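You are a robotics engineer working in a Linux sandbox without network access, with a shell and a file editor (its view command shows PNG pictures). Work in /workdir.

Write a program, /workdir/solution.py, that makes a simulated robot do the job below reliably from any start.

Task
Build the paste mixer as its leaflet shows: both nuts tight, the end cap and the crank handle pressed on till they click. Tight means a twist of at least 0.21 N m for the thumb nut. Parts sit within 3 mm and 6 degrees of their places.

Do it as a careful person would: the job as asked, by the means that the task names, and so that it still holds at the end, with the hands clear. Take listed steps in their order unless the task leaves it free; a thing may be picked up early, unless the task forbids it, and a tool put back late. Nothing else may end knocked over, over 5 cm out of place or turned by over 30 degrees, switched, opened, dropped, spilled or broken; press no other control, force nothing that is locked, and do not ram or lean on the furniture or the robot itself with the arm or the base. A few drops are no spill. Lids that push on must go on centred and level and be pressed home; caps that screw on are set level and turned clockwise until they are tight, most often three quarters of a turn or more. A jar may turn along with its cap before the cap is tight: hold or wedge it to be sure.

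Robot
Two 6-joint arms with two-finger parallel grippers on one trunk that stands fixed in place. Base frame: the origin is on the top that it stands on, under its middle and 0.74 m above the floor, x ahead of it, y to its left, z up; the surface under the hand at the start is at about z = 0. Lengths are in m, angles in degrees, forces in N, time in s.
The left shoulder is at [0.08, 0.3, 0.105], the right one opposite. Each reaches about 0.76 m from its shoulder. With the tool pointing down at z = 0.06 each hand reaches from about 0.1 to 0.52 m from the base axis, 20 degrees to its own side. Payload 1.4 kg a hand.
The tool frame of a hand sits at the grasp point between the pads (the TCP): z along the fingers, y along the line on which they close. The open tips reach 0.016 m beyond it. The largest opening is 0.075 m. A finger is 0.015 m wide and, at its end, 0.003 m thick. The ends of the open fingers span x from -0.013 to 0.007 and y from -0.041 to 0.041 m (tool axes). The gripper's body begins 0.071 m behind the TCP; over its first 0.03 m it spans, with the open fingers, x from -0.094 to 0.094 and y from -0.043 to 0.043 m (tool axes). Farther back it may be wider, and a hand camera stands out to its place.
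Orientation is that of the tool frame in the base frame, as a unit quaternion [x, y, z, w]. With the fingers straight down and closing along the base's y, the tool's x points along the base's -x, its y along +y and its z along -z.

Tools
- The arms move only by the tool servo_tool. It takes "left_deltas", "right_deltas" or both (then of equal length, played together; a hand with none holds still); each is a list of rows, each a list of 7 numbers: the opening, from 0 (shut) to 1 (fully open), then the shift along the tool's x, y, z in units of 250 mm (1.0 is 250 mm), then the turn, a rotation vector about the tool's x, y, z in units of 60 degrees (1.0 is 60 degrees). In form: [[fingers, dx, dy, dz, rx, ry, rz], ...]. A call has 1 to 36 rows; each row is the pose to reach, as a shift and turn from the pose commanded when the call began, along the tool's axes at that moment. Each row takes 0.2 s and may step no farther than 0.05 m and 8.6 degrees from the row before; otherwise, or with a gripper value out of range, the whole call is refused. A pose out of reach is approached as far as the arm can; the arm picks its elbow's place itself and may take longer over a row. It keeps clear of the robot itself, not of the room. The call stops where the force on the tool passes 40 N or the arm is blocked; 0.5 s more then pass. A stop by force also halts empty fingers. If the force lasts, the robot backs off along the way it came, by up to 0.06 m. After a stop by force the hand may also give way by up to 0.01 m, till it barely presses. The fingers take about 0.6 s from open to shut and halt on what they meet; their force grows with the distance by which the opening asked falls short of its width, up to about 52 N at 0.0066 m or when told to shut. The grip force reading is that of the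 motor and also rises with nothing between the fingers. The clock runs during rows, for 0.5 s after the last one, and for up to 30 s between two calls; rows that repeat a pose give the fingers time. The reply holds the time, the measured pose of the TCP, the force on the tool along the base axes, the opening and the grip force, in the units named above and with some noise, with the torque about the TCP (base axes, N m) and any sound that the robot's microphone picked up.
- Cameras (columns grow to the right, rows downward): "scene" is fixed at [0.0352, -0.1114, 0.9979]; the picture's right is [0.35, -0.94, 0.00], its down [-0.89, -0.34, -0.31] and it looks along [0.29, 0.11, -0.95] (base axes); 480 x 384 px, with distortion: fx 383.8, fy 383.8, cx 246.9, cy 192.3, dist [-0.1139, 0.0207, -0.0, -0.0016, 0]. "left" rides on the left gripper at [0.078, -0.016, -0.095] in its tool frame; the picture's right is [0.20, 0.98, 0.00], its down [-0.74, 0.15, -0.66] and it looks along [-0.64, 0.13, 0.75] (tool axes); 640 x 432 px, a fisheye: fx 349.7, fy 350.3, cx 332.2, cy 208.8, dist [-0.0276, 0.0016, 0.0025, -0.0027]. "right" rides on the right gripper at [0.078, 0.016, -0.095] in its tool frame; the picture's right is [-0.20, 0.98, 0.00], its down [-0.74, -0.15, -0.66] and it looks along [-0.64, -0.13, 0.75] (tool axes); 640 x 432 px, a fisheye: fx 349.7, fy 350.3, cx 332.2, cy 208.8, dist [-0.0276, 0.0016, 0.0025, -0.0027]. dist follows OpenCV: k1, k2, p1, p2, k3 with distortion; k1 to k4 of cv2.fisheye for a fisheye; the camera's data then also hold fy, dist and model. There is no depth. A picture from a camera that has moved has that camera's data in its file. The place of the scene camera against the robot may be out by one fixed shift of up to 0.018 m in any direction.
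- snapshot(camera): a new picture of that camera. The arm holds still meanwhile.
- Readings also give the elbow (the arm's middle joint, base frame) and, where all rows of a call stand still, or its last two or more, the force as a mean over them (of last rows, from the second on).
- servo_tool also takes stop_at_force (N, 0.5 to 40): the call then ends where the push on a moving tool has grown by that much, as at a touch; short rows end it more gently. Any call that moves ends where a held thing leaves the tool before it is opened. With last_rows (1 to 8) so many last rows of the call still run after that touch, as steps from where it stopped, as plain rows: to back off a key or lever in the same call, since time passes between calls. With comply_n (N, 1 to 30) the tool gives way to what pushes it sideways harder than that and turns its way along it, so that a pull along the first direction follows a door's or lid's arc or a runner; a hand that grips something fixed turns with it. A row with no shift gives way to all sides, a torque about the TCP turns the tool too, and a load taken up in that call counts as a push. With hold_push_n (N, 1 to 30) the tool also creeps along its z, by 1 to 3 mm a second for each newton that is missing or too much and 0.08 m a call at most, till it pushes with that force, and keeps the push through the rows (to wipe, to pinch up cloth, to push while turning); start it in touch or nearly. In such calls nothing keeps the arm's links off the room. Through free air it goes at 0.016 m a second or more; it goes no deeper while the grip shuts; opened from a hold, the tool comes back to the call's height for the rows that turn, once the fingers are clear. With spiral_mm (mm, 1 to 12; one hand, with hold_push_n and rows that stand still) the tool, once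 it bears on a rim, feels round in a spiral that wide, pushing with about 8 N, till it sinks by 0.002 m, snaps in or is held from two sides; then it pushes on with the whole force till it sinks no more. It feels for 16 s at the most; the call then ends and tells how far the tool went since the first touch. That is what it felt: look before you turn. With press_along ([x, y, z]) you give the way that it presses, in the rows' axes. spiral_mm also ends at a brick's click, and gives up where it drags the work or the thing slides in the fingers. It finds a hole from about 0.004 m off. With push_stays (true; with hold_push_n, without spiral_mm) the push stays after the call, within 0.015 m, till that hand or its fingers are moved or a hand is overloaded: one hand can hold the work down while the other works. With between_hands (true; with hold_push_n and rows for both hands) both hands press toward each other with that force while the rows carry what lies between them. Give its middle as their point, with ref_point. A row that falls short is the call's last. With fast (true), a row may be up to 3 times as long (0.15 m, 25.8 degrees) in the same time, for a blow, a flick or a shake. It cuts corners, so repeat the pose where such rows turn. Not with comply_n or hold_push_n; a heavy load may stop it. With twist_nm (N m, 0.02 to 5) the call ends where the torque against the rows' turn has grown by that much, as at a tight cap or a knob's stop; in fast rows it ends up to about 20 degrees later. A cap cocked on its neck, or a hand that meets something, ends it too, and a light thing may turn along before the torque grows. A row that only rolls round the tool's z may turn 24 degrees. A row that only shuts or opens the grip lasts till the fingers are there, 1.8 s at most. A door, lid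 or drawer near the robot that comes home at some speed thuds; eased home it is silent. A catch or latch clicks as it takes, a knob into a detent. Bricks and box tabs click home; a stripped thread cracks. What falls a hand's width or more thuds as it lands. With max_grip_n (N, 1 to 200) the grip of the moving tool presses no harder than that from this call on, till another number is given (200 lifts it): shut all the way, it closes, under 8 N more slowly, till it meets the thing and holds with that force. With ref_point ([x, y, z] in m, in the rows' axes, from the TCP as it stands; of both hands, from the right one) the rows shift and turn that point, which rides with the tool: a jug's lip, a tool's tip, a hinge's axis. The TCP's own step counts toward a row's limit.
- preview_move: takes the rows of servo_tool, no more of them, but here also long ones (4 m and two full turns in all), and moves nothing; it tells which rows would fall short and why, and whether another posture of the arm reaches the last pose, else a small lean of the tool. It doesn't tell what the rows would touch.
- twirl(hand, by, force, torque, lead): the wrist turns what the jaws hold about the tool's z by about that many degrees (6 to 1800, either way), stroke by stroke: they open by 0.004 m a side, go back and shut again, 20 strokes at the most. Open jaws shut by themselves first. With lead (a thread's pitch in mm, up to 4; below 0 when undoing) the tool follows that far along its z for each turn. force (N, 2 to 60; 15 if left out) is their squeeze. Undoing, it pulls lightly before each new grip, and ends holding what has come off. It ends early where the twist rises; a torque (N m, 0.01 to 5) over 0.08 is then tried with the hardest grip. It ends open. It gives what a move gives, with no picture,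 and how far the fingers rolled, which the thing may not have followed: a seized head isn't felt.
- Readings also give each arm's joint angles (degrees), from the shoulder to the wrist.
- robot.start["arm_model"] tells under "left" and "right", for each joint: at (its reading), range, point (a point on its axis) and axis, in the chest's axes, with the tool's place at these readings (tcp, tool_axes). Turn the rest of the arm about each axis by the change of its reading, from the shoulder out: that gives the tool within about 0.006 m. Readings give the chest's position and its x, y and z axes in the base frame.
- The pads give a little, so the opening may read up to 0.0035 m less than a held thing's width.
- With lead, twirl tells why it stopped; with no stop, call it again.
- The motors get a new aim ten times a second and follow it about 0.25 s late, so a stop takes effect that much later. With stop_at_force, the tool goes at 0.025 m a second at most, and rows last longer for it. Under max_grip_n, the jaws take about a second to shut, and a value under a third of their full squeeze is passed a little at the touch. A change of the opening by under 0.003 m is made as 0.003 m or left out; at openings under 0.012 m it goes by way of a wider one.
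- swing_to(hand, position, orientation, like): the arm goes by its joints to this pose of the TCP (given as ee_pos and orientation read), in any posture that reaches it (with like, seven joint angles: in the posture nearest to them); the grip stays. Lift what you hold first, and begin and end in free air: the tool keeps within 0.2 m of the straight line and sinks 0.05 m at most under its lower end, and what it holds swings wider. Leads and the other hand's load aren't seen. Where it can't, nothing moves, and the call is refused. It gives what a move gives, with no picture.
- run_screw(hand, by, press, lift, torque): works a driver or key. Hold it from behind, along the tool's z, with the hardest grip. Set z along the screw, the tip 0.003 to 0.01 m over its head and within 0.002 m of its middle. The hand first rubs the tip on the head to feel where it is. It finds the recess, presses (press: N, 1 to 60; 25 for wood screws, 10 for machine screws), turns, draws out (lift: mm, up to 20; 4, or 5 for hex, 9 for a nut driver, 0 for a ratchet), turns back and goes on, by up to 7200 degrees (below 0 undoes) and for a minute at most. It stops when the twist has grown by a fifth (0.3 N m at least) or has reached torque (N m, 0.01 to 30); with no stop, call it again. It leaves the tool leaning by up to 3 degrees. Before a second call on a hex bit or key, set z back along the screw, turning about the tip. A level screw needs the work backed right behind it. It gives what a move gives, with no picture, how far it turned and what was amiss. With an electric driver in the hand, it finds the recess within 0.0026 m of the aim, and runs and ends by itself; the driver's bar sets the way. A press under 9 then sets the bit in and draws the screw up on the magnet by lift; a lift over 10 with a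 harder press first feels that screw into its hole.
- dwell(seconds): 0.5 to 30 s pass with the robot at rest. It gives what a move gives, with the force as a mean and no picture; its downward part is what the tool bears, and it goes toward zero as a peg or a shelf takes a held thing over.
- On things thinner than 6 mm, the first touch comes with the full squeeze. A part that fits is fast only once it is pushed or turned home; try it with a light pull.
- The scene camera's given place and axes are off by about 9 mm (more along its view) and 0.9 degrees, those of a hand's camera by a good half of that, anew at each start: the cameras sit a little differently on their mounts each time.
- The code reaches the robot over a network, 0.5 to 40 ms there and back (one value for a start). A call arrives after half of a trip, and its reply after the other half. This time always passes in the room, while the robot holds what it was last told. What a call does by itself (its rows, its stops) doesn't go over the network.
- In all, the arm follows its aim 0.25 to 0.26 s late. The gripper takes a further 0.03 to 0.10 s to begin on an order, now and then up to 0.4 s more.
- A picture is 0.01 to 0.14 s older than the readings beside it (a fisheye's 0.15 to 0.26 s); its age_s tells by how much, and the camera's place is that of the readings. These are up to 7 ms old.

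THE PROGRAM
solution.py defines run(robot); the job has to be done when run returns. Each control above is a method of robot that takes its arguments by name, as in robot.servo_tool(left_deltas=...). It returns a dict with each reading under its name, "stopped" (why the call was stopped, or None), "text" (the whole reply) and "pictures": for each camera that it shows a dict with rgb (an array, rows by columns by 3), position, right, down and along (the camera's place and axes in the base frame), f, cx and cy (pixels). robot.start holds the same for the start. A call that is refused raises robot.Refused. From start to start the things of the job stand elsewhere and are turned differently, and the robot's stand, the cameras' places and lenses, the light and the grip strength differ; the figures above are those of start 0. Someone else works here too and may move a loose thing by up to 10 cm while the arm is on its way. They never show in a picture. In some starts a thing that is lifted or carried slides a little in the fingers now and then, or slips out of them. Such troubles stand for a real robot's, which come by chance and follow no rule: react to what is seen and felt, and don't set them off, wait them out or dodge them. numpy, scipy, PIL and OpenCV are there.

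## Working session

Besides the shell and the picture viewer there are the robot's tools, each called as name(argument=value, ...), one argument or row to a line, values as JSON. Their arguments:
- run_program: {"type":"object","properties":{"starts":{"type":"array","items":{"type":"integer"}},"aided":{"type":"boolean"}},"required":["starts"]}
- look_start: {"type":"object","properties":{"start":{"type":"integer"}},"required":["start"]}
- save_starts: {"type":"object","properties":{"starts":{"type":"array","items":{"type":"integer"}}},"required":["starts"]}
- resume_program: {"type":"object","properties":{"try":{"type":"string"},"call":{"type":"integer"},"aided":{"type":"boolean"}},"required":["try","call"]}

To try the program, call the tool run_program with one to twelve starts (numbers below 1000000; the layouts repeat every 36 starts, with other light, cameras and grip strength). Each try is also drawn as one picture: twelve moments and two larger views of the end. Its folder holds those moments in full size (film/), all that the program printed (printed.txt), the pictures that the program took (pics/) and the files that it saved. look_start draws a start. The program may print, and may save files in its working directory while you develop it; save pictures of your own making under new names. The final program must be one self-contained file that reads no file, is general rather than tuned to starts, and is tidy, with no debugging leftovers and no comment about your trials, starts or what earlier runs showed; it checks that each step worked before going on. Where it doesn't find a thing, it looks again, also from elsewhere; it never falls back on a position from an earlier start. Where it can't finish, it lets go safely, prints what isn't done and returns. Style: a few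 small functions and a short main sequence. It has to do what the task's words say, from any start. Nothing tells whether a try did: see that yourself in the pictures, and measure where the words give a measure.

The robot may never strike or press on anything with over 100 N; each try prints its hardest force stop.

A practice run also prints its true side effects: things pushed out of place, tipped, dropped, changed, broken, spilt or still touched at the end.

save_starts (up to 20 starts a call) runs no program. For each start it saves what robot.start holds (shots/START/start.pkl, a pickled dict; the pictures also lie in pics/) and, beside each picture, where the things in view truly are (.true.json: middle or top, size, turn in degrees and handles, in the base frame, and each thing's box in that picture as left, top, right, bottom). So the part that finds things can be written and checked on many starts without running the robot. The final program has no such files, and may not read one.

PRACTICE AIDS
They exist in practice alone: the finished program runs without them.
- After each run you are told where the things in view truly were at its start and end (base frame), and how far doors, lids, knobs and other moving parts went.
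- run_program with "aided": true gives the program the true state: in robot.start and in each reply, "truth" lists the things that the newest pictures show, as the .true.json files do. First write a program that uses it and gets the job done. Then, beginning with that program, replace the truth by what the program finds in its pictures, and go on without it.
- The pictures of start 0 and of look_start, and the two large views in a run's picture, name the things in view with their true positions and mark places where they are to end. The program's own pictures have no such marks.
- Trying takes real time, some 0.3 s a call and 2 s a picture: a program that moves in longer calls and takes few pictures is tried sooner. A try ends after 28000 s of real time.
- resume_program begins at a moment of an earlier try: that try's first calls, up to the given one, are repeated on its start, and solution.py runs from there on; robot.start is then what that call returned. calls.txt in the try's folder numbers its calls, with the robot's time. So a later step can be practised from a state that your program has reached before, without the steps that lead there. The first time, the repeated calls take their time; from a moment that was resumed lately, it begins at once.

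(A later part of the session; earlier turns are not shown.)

```bash
cd /workdir; cat $(ls -d runs/* | tail -1)/out.txt | cut -c1-270
```

```text
[813] === STEP 15 crank t 0 real 0 cpu 0
[813] plan crank right cost 1.8 2 tilt 20
[824] gripped crank width 21.2 off [ 0.4 -0.2 -0.9] | err [-1.1 -0.6 -0.2] tilt 0/1 dyaw 1
[826] held 0.96 [-1. -0.2 -0.3 -0.1 -0.5 0.7] w 21.2 | err [-0.7 -0.1 0.8] tilt 0/0 dyaw 0
[829] held 0.96 [-0.1 -0. 0.2 -0.3 0. 0. ] w 21.2 | err [0.8 0.4 0.7] tilt 1/1 dyaw -0
[835] held 0.96 [-0.1 -0. 0.1 -0.2 0. -0. ] w 21.2 | err [0.4 1. 0.4] tilt 0/0 dyaw 1
[842] sunk [ 0. 0.2 10.2] twist 0 [1.3, 1.7, 4.7] | err [-0.2 0.8 -0. ] tilt 1/1 dyaw -1
[848] sunk [ 0.5 1.6 10.2] twist -0 [4.8, 4.1, 6.8] | err [0.5 1.1 0.1] tilt 1/1 dyaw -0
[854] sunk [ 1.8 -0.8 9.9] twist 2 [1.7, 2.6, 5.8] | err [ 0.8 1.4 -0.3] tilt 1/1 dyaw -1
[860] sunk [ 1.5 1.9 10. ] twist -2 [1.2, 0.9, 4.0] | err [ 0.1 1.1 -0.1] tilt 1/1 dyaw -0
[867] sunk [ 0.2 1.4 10.2] twist 5 [0.5, 0.6, 4.8] | err [0.8 0.8 0.1] tilt 1/1 dyaw -0
[873] sunk [1.6 0.7 8.9] twist -5 [4.2, 2.9, 7.5] | err [ 0.2 0.2 -0.3] tilt 1/1 dyaw -1
[878] sunk [-0.3 2.6 10.1] twist 7 [1.1, 0.3, 2.8] | err [-0.4 0.2 0. ] tilt 1/1 dyaw 0
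[884] sunk [ 0.1 -1.9 10. ] twist -7 [1.8, 1.8, 3.7] | err [ 1.7 1.6 -0.1] tilt 2/1 dyaw -0
[890] sunk [3.5 1. 9.8] twist 10 [0.5, 1.1, 3.5] | err [ 1.3 1.9 -0.3] tilt 1/1 dyaw -0
[898] sunk [-1.6 1. 10.3] twist -10 [4.7, 4.6, 6.5] | err [-0.4 -0.2 0.1] tilt 1/0 dyaw -1
[906] sunk [ 2.8 -1.1 10. ] twist 12 [0.8, 1.5, 4.8] | err [ 0.5 0.9 -0. ] tilt 1/1 dyaw -1
[914] sunk [-0.1 2.7 10. ] twist -12 [1.5, 1.2, 5.1] | err [ 0.7 0.2 -0.2] tilt 1/0 dyaw -1
[922] sunk [-0.6 0.1 9.9] twist 15 [1.6, -0.3, 3.7] | err [ 0.4 0.3 -0.1] tilt 1/1 dyaw -1
[926] sunk [ 4. -0.9 10.1] twist -15 [2.1, 2.9, 5.8] | err [ 1.2 1.2 -0.2] tilt 1/0 dyaw -1
[931] sunk [-1.6 3.1 10.5] twist 18 [2.9, 1.1, 1.6] | err [-0.5 -0. 0.4] tilt 1/1 dyaw -1
[931] SETBACK the crank does not go down
[934] held 0.93 [-0. -0.1 0.1 -0.1 0. -0.3] w 21.0 | err [-0.6 0.8 1.5] tilt 0/0 dyaw -0
[938] plan crank right cost 1.5 2 tilt 30
[950] gripped crank width 21.0 off [-0. 0.8 -1.4] | err [-1. 1.7 -0. ] tilt 0/0 dyaw -0
[952] held 0.94 [-0.6 -0.3 -0.4 -0.1 -0.6 -0.4] w 21.0 | err [-1.3 1.6 1.2] tilt 1/1 dyaw 0
[955] held 0.92 [-0. -0. -0. -0. 0. 0.] w 21.0 | err [0.6 2.1 0.1] tilt 0/0 dyaw -0
[961] held 0.87 [ 0. -0. -0. -0. 0. -0.1] w 21.0 | err [1.3 2.1 0.4] tilt 0/0 dyaw 1
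[967] sunk [ 1. 0.7 -0.1] twist 0 [1.4, 0.8, -0.3] | err [ 0.1 2. -0.5] tilt 0/0 dyaw 1
[970] jolt crank 0.40 -> 0.76
[970] jolt crank 0.76 -> 0.84
[970] FITTED crank 0.84 [ 2.8 0.3 -0.1 0.1 2.3 0.1] | err [0.5 0.3 1.6] tilt 2/5 dyaw 1
[970] === STEP 16 handle t 956 real 400 cpu 3
[970] plan handle right cost 2.7 2 tilt 60
[981] gripped handle width 21.0 off [-1. -0.3 -0.2] | -
[983] held 0.95 [ 0.4 -0.2 -0.7 -0.2 1.1 -0.1] w 21.0 | -
[986] held 0.83 [ 0.2 -0. -0.2 -0.2 0.7 0.1] w 21.0 | -
[991] held 0.85 [ 0.2 0. -0.2 -0.2 0.6 0.1] w 21.0 | -
[998] sunk [2.2 0.1 6.5] twist 0 [-0.1, 0.2, 0.5] | -
[999] press 4 [-1. -1.7 -1. ] [0.6, 0.4, 3.7] [(0.148, 2.0)]
[1000] press 8 [-1.6 -1.8 -3. ] [2.0, 2.2, 7.7] [(0.147, 1.0)]
[1004] jolt handle 0.20 -> 0.96
[1004] FITTED handle 0.96 [ 1.3 0.1 -1.9 1.7 0.4 -0.6] | -
[1004] press right cost 1.7 tilt 25 [-0. 5.9 4.1 7. 0.4 -0. ]
[1012] press 3 [-1.6 -1.7 -4.5] [1.0, 1.7, 2.5] [(0.147, 3.0)]
[1013] press 6 [ -2.1 -2.1 -10.3] [1.2, 0.7, 4.3] [(0.145, 3.0)]
[1014] press 9 [ 0.2 -3.2 -13. ] [3.3, 3.5, 9.1] [(0.144, 4.0)]
[1015] press 12 [ 0.6 -1.8 -15.9] [0.3, 0.3, 7.6] [(0.143, 7.0)]
[1016] press 15 [-13.4 -14.7 -49.4] [-1.2, -0.4, 0.5] [(0.148, 20.0)]
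[1017] press 18 [-15.1 -16.5 -78.2] [2.0, -0.7, 6.4] [(0.145, 27.0)]
[1018] press 21 [ -6.8 -15.7 -98.9] [3.3, 0.3, 12.0] [(0.15, 40.0)]
[1019] press 24 [ -4. -15.3 -103. ] [3.6, -1.7, 20.5] [(0.149, 38.0)]
[1020] press 27 [ -5.4 -16.2 -105.3] [3.0, -4.6, 22.3] [(0.149, 38.0)]
[1021] press 30 [ -5.5 -16.7 -109.5] [3.3, -4.0, 25.3] [(0.149, 38.0)]
[1022] press 33 [ -6.4 -17.1 -110.4] [0.3, -7.6, 28.7] [(0.149, 38.0)]
[1026] FITTED handle 0.00 [ 1.3 0.1 -1.9 1.7 0.4 -0.6] | -
[1026] SETBACK the handle has not clicked
[1026] press right cost 1.7 tilt 25 [-0. 5.9 4.1 7. 0.4 -0. ]
[1036] press 3 [-2.7 -2.1 -5.7] [1.2, 0.4, 0.4] [(0.147, 39.0)]
[1037] press 6 [ -6.7 -4.1 -22.8] [-4.9, -5.4, -4.4] [(0.147, 39.0)]
[1038] press 9 [-10.9 -8.7 -48. ] [1.9, 0.7, 0.8] [(0.147, 39.0)]
[1039] press 12 [-13.7 -10.9 -76.9] [-1.8, -1.6, -0.8] [(0.147, 40.0)]
[1040] press 15 [ -5.8 -9.7 -97.5] [3.2, 1.7, 6.3] [(0.147, 41.0)]
[1041] press 18 [ -5. -8.2 -98.8] [3.8, -0.1, 16.8] [(0.147, 41.0)]
[1042] press 21 [ -4.7 -8. -99.1] [0.5, -2.2, 17.9] [(0.147, 41.0)]
[1043] press 24 [ -4.9 -8.3 -99.6] [0.5, -3.9, 19.2] [(0.147, 40.0)]
[1044] press 27 [ -6.2 -9.2 -101.6] [2.2, -2.0, 22.1] [(0.147, 40.0)]
[1045] press 30 [ -7.3 -9.9 -103.8] [1.5, -2.7, 23.3] [(0.147, 40.0)]
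[1046] press 33 [ -7.5 -10.4 -106.7] [1.9, -2.4, 25.2] [(0.147, 40.0)]
[1050] FITTED handle 0.00 [ 0.2 0. -0.1 0.1 0. -0.6] | -
[1050] SETBACK the handle has not clicked
[1050] press right cost 1.7 tilt 25 [-0. 5.9 4.1 7. 0.4 -0. ]
[1060] press 3 [ -3.4 -2.3 -13.8] [4.3, 3.4, 3.0] [(0.147, 40.0)]
[1061] press 6 [ -7.5 -5.1 -32.5] [-1.4, -0.4, -1.3] [(0.147, 40.0)]
[1062] press 9 [-11.6 -9. -59.4] [3.2, 2.8, 2.5] [(0.147, 40.0)]
[1063] press 12 [-11.2 -10.3 -86.6] [1.5, 0.4, 1.5] [(0.147, 41.0)]
[1064] press 15 [ -5. -9.8 -98.2] [1.6, -0.7, 10.1] [(0.147, 42.0)]
[1065] press 18 [ -4.6 -8.3 -98.9] [1.2, -2.8, 15.1] [(0.147, 41.0)]
[1066] press 21 [ -4.5 -8.3 -99.4] [-1.1, -4.3, 17.6] [(0.147, 41.0)]
[1067] press 24 [ -5.3 -8.5 -100.3] [2.5, -1.7, 22.2] [(0.147, 41.0)]
[1068] press 27 [ -6.3 -9.5 -102. ] [1.5, -3.2, 23.1] [(0.147, 41.0)]
[1069] press 30 [ -6.6 -10.3 -105.1] [2.3, -1.4, 24.8] [(0.147, 41.0)]
[1070] press 33 [ -6.9 -10.6 -107. ] [4.3, -0.5, 28.9] [(0.147, 41.0)]
[1074] FITTED handle 0.00 [ 0.1 0. -0. 0. 0. -0.6] | -
[1074] SETBACK the handle has not clicked
[1074] press right cost 1.7 tilt 25 [-0. 5.9 4.1 7. 0.4 -0. ]
[1082] press 3 [-2.5 -2.9 -6.3] [0.5, 1.1, 0.4] [(0.147, 41.0)]
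[1083] press 6 [ -6.6 -4.6 -21.8] [2.1, 0.9, 2.6] [(0.147, 41.0)]
[1084] press 9 [-10.6 -8.3 -47.2] [-6.8, -4.4, -4.2] [(0.147, 41.0)]
[1085] press 12 [-13.5 -11.4 -78.4] [3.4, 1.9, 1.8] [(0.147, 41.0)]
[1086] press 15 [ -5.4 -10.6 -98.1] [2.9, 1.0, 8.2] [(0.147, 42.0)]
[1087] press 18 [ -4.4 -8.6 -98.7] [5.6, 0.4, 16.2] [(0.147, 42.0)]
[1088] press 21 [ -4.5 -8.8 -99.1] [-1.9, -4.8, 16.0] [(0.147, 41.0)]
[1089] press 24 [ -4.6 -9.1 -99.5] [1.0, -3.2, 19.4] [(0.147, 41.0)]
[1090] press 27 [ -5.6 -9.2 -100.4] [0.9, -4.6, 21.5] [(0.147, 41.0)]
[1091] press 30 [ -6.6 -10.7 -105.1] [1.9, -3.1, 24.5] [(0.147, 41.0)]
[1092] press 33 [ -6.9 -10.4 -107. ] [2.1, -2.9, 27.6] [(0.147, 41.0)]
[1096] FITTED handle 0.00 [ 0. 0. -0. 0. 0. -0.6] | -
[1096] SETBACK the handle has not clicked
[1096] press right cost 1.7 tilt 25 [-0. 5.9 4.1 7. 0.4 -0. ]
[1107] press 3 [ -4.9 -3. -13.9] [-7.2, -5.1, -4.9] [(0.147, 41.0)]
[1108] press 6 [ -8.5 -6. -34.5] [-0.3, -1.5, 0.2] [(0.147, 41.0)]
[1109] press 9 [-13.3 -9.9 -62.4] [-1.3, -0.8, -0.4] [(0.147, 41.0)]
[1110] press 12 [-10.2 -10.3 -89.2] [3.0, 2.0, 4.1] [(0.147, 41.0)]
[1111] press 15 [ -4.9 -9.1 -98.4] [-1.7, -3.2, 8.4] [(0.147, 42.0)]
[1112] press 18 [ -4.5 -8.8 -99.3] [2.2, -1.4, 18.2] [(0.147, 42.0)]
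[1113] press 21 [ -4.8 -8.9 -99.7] [2.7, -2.1, 19.1] [(0.147, 42.0)]
[1114] press 24 [ -5.5 -9.3 -100.8] [1.9, -2.5, 21.1] [(0.147, 42.0)]
[1115] press 27 [ -6.9 -10.3 -102.5] [0.3, -3.0, 22.0] [(0.147, 42.0)]
[1116] press 30 [ -7.2 -10.7 -106.4] [3.2, -1.8, 25.9] [(0.147, 42.0)]
[1117] press 33 [ -7.4 -10.8 -107.2] [2.9, -3.2, 28.6] [(0.147, 41.0)]
[1121] FITTED handle 0.00 [ 0. 0. -0. 0. 0. -0.6] | -
[1121] SETBACK the handle has not clicked
[1122] END t 1152 real 1188 cpu 7
```

```bash
cd /workdir && wc -l src/*.py && ls dev runs | head -80
```

```text
   18 src/00_head.py
   58 src/10_math.py
   63 src/20_kin.py
  110 src/30_shapes.py
   64 src/35_kit.py
  172 src/40_belief.py
  181 src/50_vision.py
  125 src/55_find.py
  170 src/60_motion.py
  140 src/65_plan.py
  128 src/70_look.py
  248 src/80_skills.py
   80 src/90_main.py
 1557 total
dev:
an.py
balls.py
base0.py
batch.py
build.py
cal1.py
cal2.py
cal3.py
collect.py
crop.py
crop2.py
dims.py
e1.py
e2.py
e3.py
e4.py
e5.py
ed.py
fake.py
fing.py
fing2.py
fitdims.py
fitdims2.py
hooks.py
kin.py
mont.py
off.py
sh.py
t1.py
t2.py
t3.py
t4.py
vis.py

runs:
003_start0
004_start3
004_start7
004_start8
005_start8
006_start0
006_start1
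006_start10
006_start11
006_start13
006_start18
006_start23
006_start3
006_start5
006_start6
006_start7
006_start8
007_start8
008_start8
009_start8
010_start8
011_start8
012_start8
013_start8
014_start8
015_start8
016_start8
017_start8
018_start8
019_start8
```

```bash
cd /workdir && cat src/00_head.py src/10_math.py src/20_kin.py src/30_shapes.py src/35_kit.py
```

```text
"""Builds the paste mixer as its leaflet shows.

The hand cameras match outlines of the parts to their pictures. One Kalman filter keeps the poses of all parts
and the errors of both arms. Each part is found, gripped, lined up by sight, eased home by feel and checked.
"""
import cv2
import numpy as np
from numpy.linalg import inv, norm
from scipy.ndimage import gaussian_filter1d
from scipy.spatial.transform import Rotation

MM, DEG = 1e-3, np.pi / 180
UP = np.array([0.0, 0.0, 1.0])
RANDOM = np.random.default_rng(0)


class Setback(Exception):
    """A step did not work out and has to be tried afresh."""
# ---------------------------------------------------------------- poses

def turn(axis, angle):
    """Rotation matrices about the x, y or z axis (0, 1, 2)."""
    out = np.zeros(np.shape(angle) + (3, 3))
    i, j = (axis + 1) % 3, (axis + 2) % 3
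    out[..., axis, axis] = 1
    out[..., i, i] = out[..., j, j] = np.cos(angle)
    out[..., j, i], out[..., i, j] = np.sin(angle), -np.sin(angle)
    return out


def pose(place=(0, 0, 0), axes=np.eye(3)):
    out = np.zeros(np.broadcast_shapes(np.shape(place)[:-1], axes.shape[:-2]) + (4, 4))
    out[..., :3, :3], out[..., :3, 3], out[..., 3, 3] = axes, place, 1
    return out


def spin(angle, axis=2):
    return pose(axes=turn(axis, angle))


def rise(height):
    return pose(np.multiply.outer(height, UP))


def from_twist(twist):
    return pose(twist[..., :3], Rotation.from_rotvec(twist[..., 3:]).as_matrix())


def to_twist(T):
    return np.concatenate([T[..., :3, 3], Rotation.from_matrix(T[..., :3, :3]).as_rotvec()], -1)


def adjoint(T):
    R = T[:3, :3]
    return np.block([[R, np.cross(T[:3, 3], R.T).T], [0 * R, R]])


def moved(T, points):
    return np.atleast_2d(points) @ np.swapaxes(T[..., :3, :3], -1, -2) + T[..., None, :3, 3]


def unit(v):
    return v / (norm(v, axis=-1, keepdims=True) + 1e-12)


def heading(v):
    return np.arctan2(v[..., 1], v[..., 0])


def wrapped(angle, period):
    return (angle + period / 2) % period - period / 2


def spread(mm, degrees):
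    """Standard deviations of a pose along and about its three axes."""
    return np.r_[np.ones(3) * mm * MM, np.ones(3) * degrees * DEG]
# ---------------------------------------------------------------- arm kinematics, from the arm's first joint

HIP, UPPER, FORE, NECK, CROOK = 0.02, 0.264, 0.25224, 0.074, 13.76 * DEG
HAND, PAD = np.array([[44, 0, 166.3], [2, 0, 11]]) * MM
STIFFNESS = np.array([100, 100, 100, 10, 10, 10])
LOW, HIGH = np.radians([[-135, -80, 25, -88, -88, -118], [135, 115, 172, 88, 88, 118]])
MOUNT = {"left": from_twist(np.array([0.0787, -0.0167, -0.0953, -0.5992, -0.488, 1.3038])),
         "right": from_twist(np.array([0.078, 0.0162, -0.0955, -0.5147, -0.6326, 1.69]))}


def chain(q):
    """A point on each joint's axis, each axis, and the tool pose."""
    yaw = turn(2, q[..., 0])
    lean = np.cumsum(q[..., 1:4], -1) - [0, CROOK, 0]
    points = [0 * yaw[..., 0], HIP * yaw[..., 0]]
    for k, length in enumerate((UPPER, FORE, NECK)):
        link = yaw @ turn(1, lean[..., k])
        points.append(points[-1] + length * link[..., 2])
    tool = link @ turn(0, q[..., 4]) @ turn(2, q[..., 5])
    axes = [yaw[..., 2]] + 3 * [yaw[..., 1]] + [link[..., 0], tool[..., 2]]
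    return np.stack(points + points[-1:], -2), np.stack(axes, -2), pose(points[-1] + tool @ HAND, tool)


def forward(q):
    return chain(q)[2]


def inverse(T):
    wrist = T[..., :3, 3] - T[..., :3, :3] @ HAND
    R = turn(2, -heading(wrist)) @ T[..., :3, :3]
    lean = np.arctan2(R[..., 0, 2], R[..., 2, 2]) % (2 * np.pi)
    out = norm(wrist[..., :2], axis=-1) - HIP - NECK * np.sin(lean)
    up = wrist[..., 2] - NECK * np.cos(lean)
    bend = np.arccos(np.clip((out**2 + up**2 - UPPER**2 - FORE**2) / (2 * UPPER * FORE), -1, 1))
    shoulder = np.arctan2(out, up) - np.arctan2(FORE * np.sin(bend), UPPER + FORE * np.cos(bend))
    return np.stack([heading(wrist), shoulder, bend + CROOK, lean - shoulder - bend - CROOK,
                     -np.arcsin(np.clip(R[..., 1, 2], -1, 1)), np.arctan2(R[..., 1, 0], R[..., 1, 1])], -1)


def levers(q):
    """The lever with which the hand's weight bends each joint."""
    points, axes, tool = chain(q)
    weight = points[..., -1:, :] + 0.05 * tool[..., None, :3, 2]
    return np.cross(weight - points, axes)[..., 2]


def lead_for(q, force):
    """By how much the soft joints have to be led for the pads to press straight down with a force."""
    points, axes, tool = chain(q)
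    return -force * np.cross(axes, moved(tool, PAD) - points)[:, 2] / STIFFNESS


def fold(q):
    """The gap between the hand and its own upper arm and shoulder; it errs on the safe side."""
    points, _, tool = chain(q)
    balls = np.array([[86, 0, -103, 35], [-6, 0, -84, 50], [-78, 0, -84, 45], [0, 0, 0, 25]]) * MM
    hand, upper = moved(tool, balls[:, :3]) - points[..., 1:2, :], unit(points[..., 2:3, :] - points[..., 1:2, :])
    beside = hand - upper * np.clip(np.sum(hand * upper, -1, keepdims=True), 0, UPPER)
    return (np.minimum(norm(beside, axis=-1) - 48 * MM, norm(hand, axis=-1) - 100 * MM) - balls[:, 3]).min(-1)


def slack(q):
    return np.minimum(q - LOW, HIGH - q).min(-1)
# ---------------------------------------------------------------- shapes, in mm

GREY, BLACK, SHADE, GLOSS = (110, 110, 110), (38, 38, 40), (70, 70, 66), None
WHITE, IVORY, WOOD = (165, 165, 160), (160, 155, 135), (135, 90, 50)
RED, GREEN, BLUE = (145, 45, 42), (50, 100, 62), (35, 70, 125)
BRASS, YELLOW = (155, 122, 45), (170, 140, 28)


def rounded(length, width, radius, x=0.0):
    """Outline of a rectangle with round corners."""
    count = int(np.clip(3 + 0.6 * radius, 3, 16))
    angle = (np.arange(4 * count) + 0.5) / count * np.pi / 2
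    ray = np.c_[np.cos(angle), np.sin(angle)]
    return [x, 0] + np.sign(ray) * [length / 2 - radius, width / 2 - radius] + radius * ray


def disc(diameter, x=0.0):
    return rounded(diameter, diameter, diameter / 2, x)


def box(length, width, x=0.0):
    return np.array([[1, 1], [-1, 1], [-1, -1], [1, -1]]) * [length / 2, width / 2] + [x, 0]


def cog(teeth, tooth):
    flank = np.array(tooth) + [1.5 * teeth, 0]
    tooth = np.vstack([flank * [1, -1], flank[::-1]])
    return np.vstack([tooth @ turn(2, -2 * np.pi * k / teeth)[:2, :2] for k in range(teeth)])


class Solid:
    """An outline with holes, swept through the heights z, where it may be scaled and shifted."""

    def __init__(self, paint, z, *loops, scale=1.0, shift=0.0):
        self.paint, self.z = paint, np.array(z) * MM
        self.args = (paint, z, *loops), dict(scale=scale, shift=shift)  #DEV
        self.scale, self.shift = (np.ones((2, len(z))) * scale).T, (np.ones((2, len(z))) * shift).T * MM
        loops = [loop[::-1 if k else 1] * MM for k, loop in enumerate(loops)]
        self.corner, self.cell = loops[0].min(0) - 2 * MM, max(0.25 * MM, np.ptp(loops[0], axis=0).max() / 700)
        self.mask = np.zeros(((np.ptp(loops[0], axis=0) + 4 * MM) / self.cell).astype(int)[::-1], np.uint8)
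        cv2.fillPoly(self.mask, [np.int32(np.round((loop - self.corner) / self.cell)) for loop in loops], 1)
        outer, inner = (cv2.distanceTransform(m, cv2.DIST_L2, 5) for m in (1 - self.mask, self.mask))
        self.field = (outer - inner) * self.cell
        skins = [np.dstack([loop * self.scale[:, None] + self.shift[:, None], np.outer(self.z, np.ones(len(loop)))])
                 for loop in loops]
        self.low, self.high = skins[0].min((0, 1)), skins[0].max((0, 1))
        edges = np.vstack([self.edges_of(skin) for skin in skins])
        step = np.clip(norm(self.high - self.low) / 30, 1.5 * MM, 3.5 * MM)
        counts = np.maximum(1, np.round(norm(edges[:, 1], axis=1) / step)).astype(int)
        edges = np.repeat(edges, counts, 0)
        self.points = edges[:, 0] + edges[:, 1] * np.concatenate([(np.arange(n) + 0.5) / n for n in counts])[:, None]
        self.tangents, self.faces = edges[:, 1] / np.repeat(counts, counts)[:, None], edges[:, 2:]

    @staticmethod
    def edges_of(skin):
        """Each edge of a swept loop: its start, its run and the normals of the two faces that meet there."""
        around, upward = np.roll(skin, -1, 1) - skin, np.diff(skin, axis=0)
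        wall = unit(np.cross(around[:-1], upward))
        faces = np.vstack([0 * wall[:1] - UP, wall, 0 * wall[:1] + UP])
        rings = np.stack([skin, around, faces[:-1], faces[1:]], 2)
        ribs = np.stack([skin[:-1], upward, wall, np.roll(wall, 1, 1)], 2)
        return np.vstack([rings, ribs]).reshape(-1, 4, 3)

    def outline(self, eye):
        """Points, tangents and outward normals of the silhouette."""
        sight = eye - self.points
        on = np.einsum("nij,nj->ni", self.faces, sight).prod(1) < 0
        normals = unit(np.cross(self.tangents[on], sight[on]))
        normals *= np.sign(np.sum(normals * self.faces[on].sum(1), 1, keepdims=True))
        return self.points[on], self.tangents[on], normals

    def gap(self, points):
        """Rough distance to the surface, negative inside."""
        z = points[..., 2]
        scale, shift = (np.stack([np.interp(z, self.z, v) for v in a.T], -1) for a in (self.scale, self.shift))
        cell = ((points[..., :2] - shift) / scale - self.corner) / self.cell
        near = np.clip(cell, 0, np.array(self.field.shape[::-1]) - 1)
        index = np.round(near).astype(int)
        flat = self.field[index[..., 1], index[..., 0]] * scale.min(-1) + norm((cell - near) * scale, axis=-1) * self.cell
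        tall = np.maximum(self.z[0] - z, z - self.z[-1])
        return np.where((flat > 0) & (tall > 0), np.hypot(flat, tall), np.maximum(flat, tall))

    def hit(self, eye, points):
        """Where the rays from the eye through the points first meet the solid; 1 is at the point."""
        rays = points - eye + 1e-12
        a, b = (self.low - eye) / rays, (self.high - eye) / rays
        enter, leave = np.maximum(np.minimum(a, b).max(1), 0), np.maximum(a, b).min(1)
        out, meets = np.full(len(points), np.inf), enter < leave
        if meets.any():
            along = np.linspace(enter[meets] + 1e-5, leave[meets] - 1e-5, 14, axis=1)
            out[meets] = np.where(self.gap(eye + along[..., None] * rays[meets, None]) < 0, along, np.inf).min(1)
        return out


class Glass(Solid):
    """A glass rim shows as a dark band where its wall is seen edge-on, and not at all elsewhere."""

    def outline(self, eye):
        points, tangents, normals = super().outline(eye)
        out, sight = unit(points * [1, 1, 0]), eye - points
        slope = np.sum(sight * out, 1) / sight[:, 2]
        on = np.abs(slope - 0.05) < 0.5
        return (points + 5 * MM * np.maximum(slope, 0)[:, None] * out)[on], tangents[on], normals[on]


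def lathe(paint, z, diameters, x=0.0, bore=0.0):
    """A round solid; the bore is a share of the diameter."""
    most = max(diameters)
    loops = [disc(most)] + ([disc(most * bore)] if bore else [])
    return Solid(paint, z, *loops, scale=np.array(diameters) / most, shift=[[x], [0]])
# ---------------------------------------------------------------- the kit and the hand, in mm

POST, PIN, BEARING, THROW = 104.0, 61.0, 18.4, 43.5


def pale(paint, z, *loops):
    """Only the top of a pale solid stands out against the table."""
    return [Solid(paint, [z[1] - 0.1, z[1]], *loops), Solid(GREY, [z[0], z[1] - 0.1], *loops)]


def tube(paint, z, diameter, bore):
    dark = tuple(c // 3 for c in paint)
    return [Solid(paint, z, disc(diameter)), Solid(dark, [z[1] - 0.05, z[1] + 0.05], disc(bore))]


ENDS = disc(11.3, POST), disc(11.3, -POST)
CRANK = np.vstack([rounded(66, 22, 10, 21)[:9], rounded(66, 22, 5, 21)[6:18], rounded(66, 22, 10, 21)[27:]])
SHAPES = {
    "base": [Solid(RED, [4, 16], rounded(250, 128, 1)), Solid(BLACK, [16, 23], disc(91.6), disc(80.8))]
    + [lathe(GLOSS, [16, 112, 113, 131], [10, 10, 8, 8], x) for x in (POST, -POST)],
    "deck": [Solid(RED, [0, 6], rounded(234, 54, 10), *ENDS, disc(24, BEARING), disc(24, -BEARING)),
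             Solid(GLOSS, [6, 26], disc(8, PIN))],
    "cover": pale(WHITE, [0, 5], rounded(234, 44, 10), *ENDS, disc(19.3, PIN)),
    "stand": [Solid(WOOD, [0, 62], box(110, 38))],
    "leaflet": [Solid(WHITE, [0, 4], box(410, 10)),
                Solid(GLOSS, [0, 280], box(440, 160), scale=[[1, 1], [1, 0.3]], shift=[[0, 0], [70, 120]])],
    "bowl": [Glass(SHADE, [47.8, 48], disc(112.8), disc(106.4)), lathe(GLOSS, [0, 7, 18, 32, 46], [52, 78, 96, 108, 112])],
    "drive gear": [Solid(GREEN, [0, 10], cog(16, [(-3.2, 2), (0, 1.75), (2.5, 0.65)])), Solid(GREEN, [10, 49], disc(18)),
                   Solid(GREY, [49, 59], box(10, 10)), Solid(GLOSS, [59, 69], disc(7))],
    "long sleeve": tube(BLACK, [0, 56], 20, 11.2),
    "crank": [Solid(BLACK, [0, 10], CRANK, box(10.7, 10.7)), Solid(GLOSS, [10, 30], disc(8, THROW))],
    "short sleeve": tube(BLUE, [0, 30], 20, 11.2),
    "beater": [Solid(BLACK, [56, 64], disc(30)), Solid(BLACK, [50, 56], disc(22.6)), Solid(GLOSS, [64, 80], box(8, 8)),
               lathe(GLOSS, [0, 4, 22, 27, 50], [12, 20, 20, 5, 5])],
    "small gear": pale(IVORY, [0, 10], cog(12, [(-3.3, 2.2), (0, 1.75), (2.5, 0.7)]))
    + pale(IVORY, [10, 19], disc(20), box(8.8, 8.8)),
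    "nut": tube(BRASS, [4, 14], 29.5, 8) + [Solid(GLOSS, [0, 4], disc(16))],
    "handle": [lathe(WOOD, [0, 8, 27, 30], [14, 21.4, 22, 15])],
    "cap": [lathe(YELLOW, [0, 12.5, 14], [18, 18, 15])],
    "bush": tube(BRASS, [0, 8], 18, 9),
}
FINGER = np.array([[-66, -76, 8, 3.6, 22], [-48, -59.1, 8.2, 2.75, 19], [-30, -45.3, 8.1, 1.9, 12.6],
                   [-13, -29.8, 8, 0.9, 6.4], [2, -16.2, 7.4, 0, 5.1], [14.5, -5.1, 7.6, 0, 2.6], [15.7, -3.8, 7.3, 0, 2.2]])
PALM = [Solid(GLOSS, [-100, -66], rounded(104, 90, 10, -42)), Solid(GLOSS, [-200, -100], disc(70, -44))]


def finger(side):
    """FINGER lists, by z in the tool frame, the back and front edges, the inner face and the thickness."""
    return [Solid(paint, z, box(20, 20) + [10, 10 * side], scale=[(front - back) / 20, thick / 20], shift=[back, side * face])
            for paint, (z, back, front, face, thick) in ((BLACK, FINGER[1:].T), (GLOSS, FINGER[:2].T))]


def lying(middle, height, tilt=90):
    return pose([0, 0, height * MM], turn(1, tilt * DEG)) @ rise(-middle * MM)


PAIRS = ("long sleeve", "short sleeve", "beater", "small gear", "nut")
ROUND = ("bowl", "long sleeve", "short sleeve", "beater", "nut", "handle", "cap", "bush")
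TEETH = {"drive gear": 16, "small gear": 12}
SQUARES = {"drive gear": Solid(GREY, [49, 50], box(10, 10)), "small gear": Solid(SHADE, [19, 19.05], box(8.8, 8.8))}
TWIST = {"small gear": 4, "crank": 2.5}
RESTS = {name: [pose()] for name in SHAPES} | {
    "deck": [pose(), rise(12 * MM)], "cover": [pose(), rise(12 * MM)], "crank": [pose([-21 * MM, 0, 0])],
    "beater": [lying(58, 15, 83)], "handle": [lying(15, 11)]}
```

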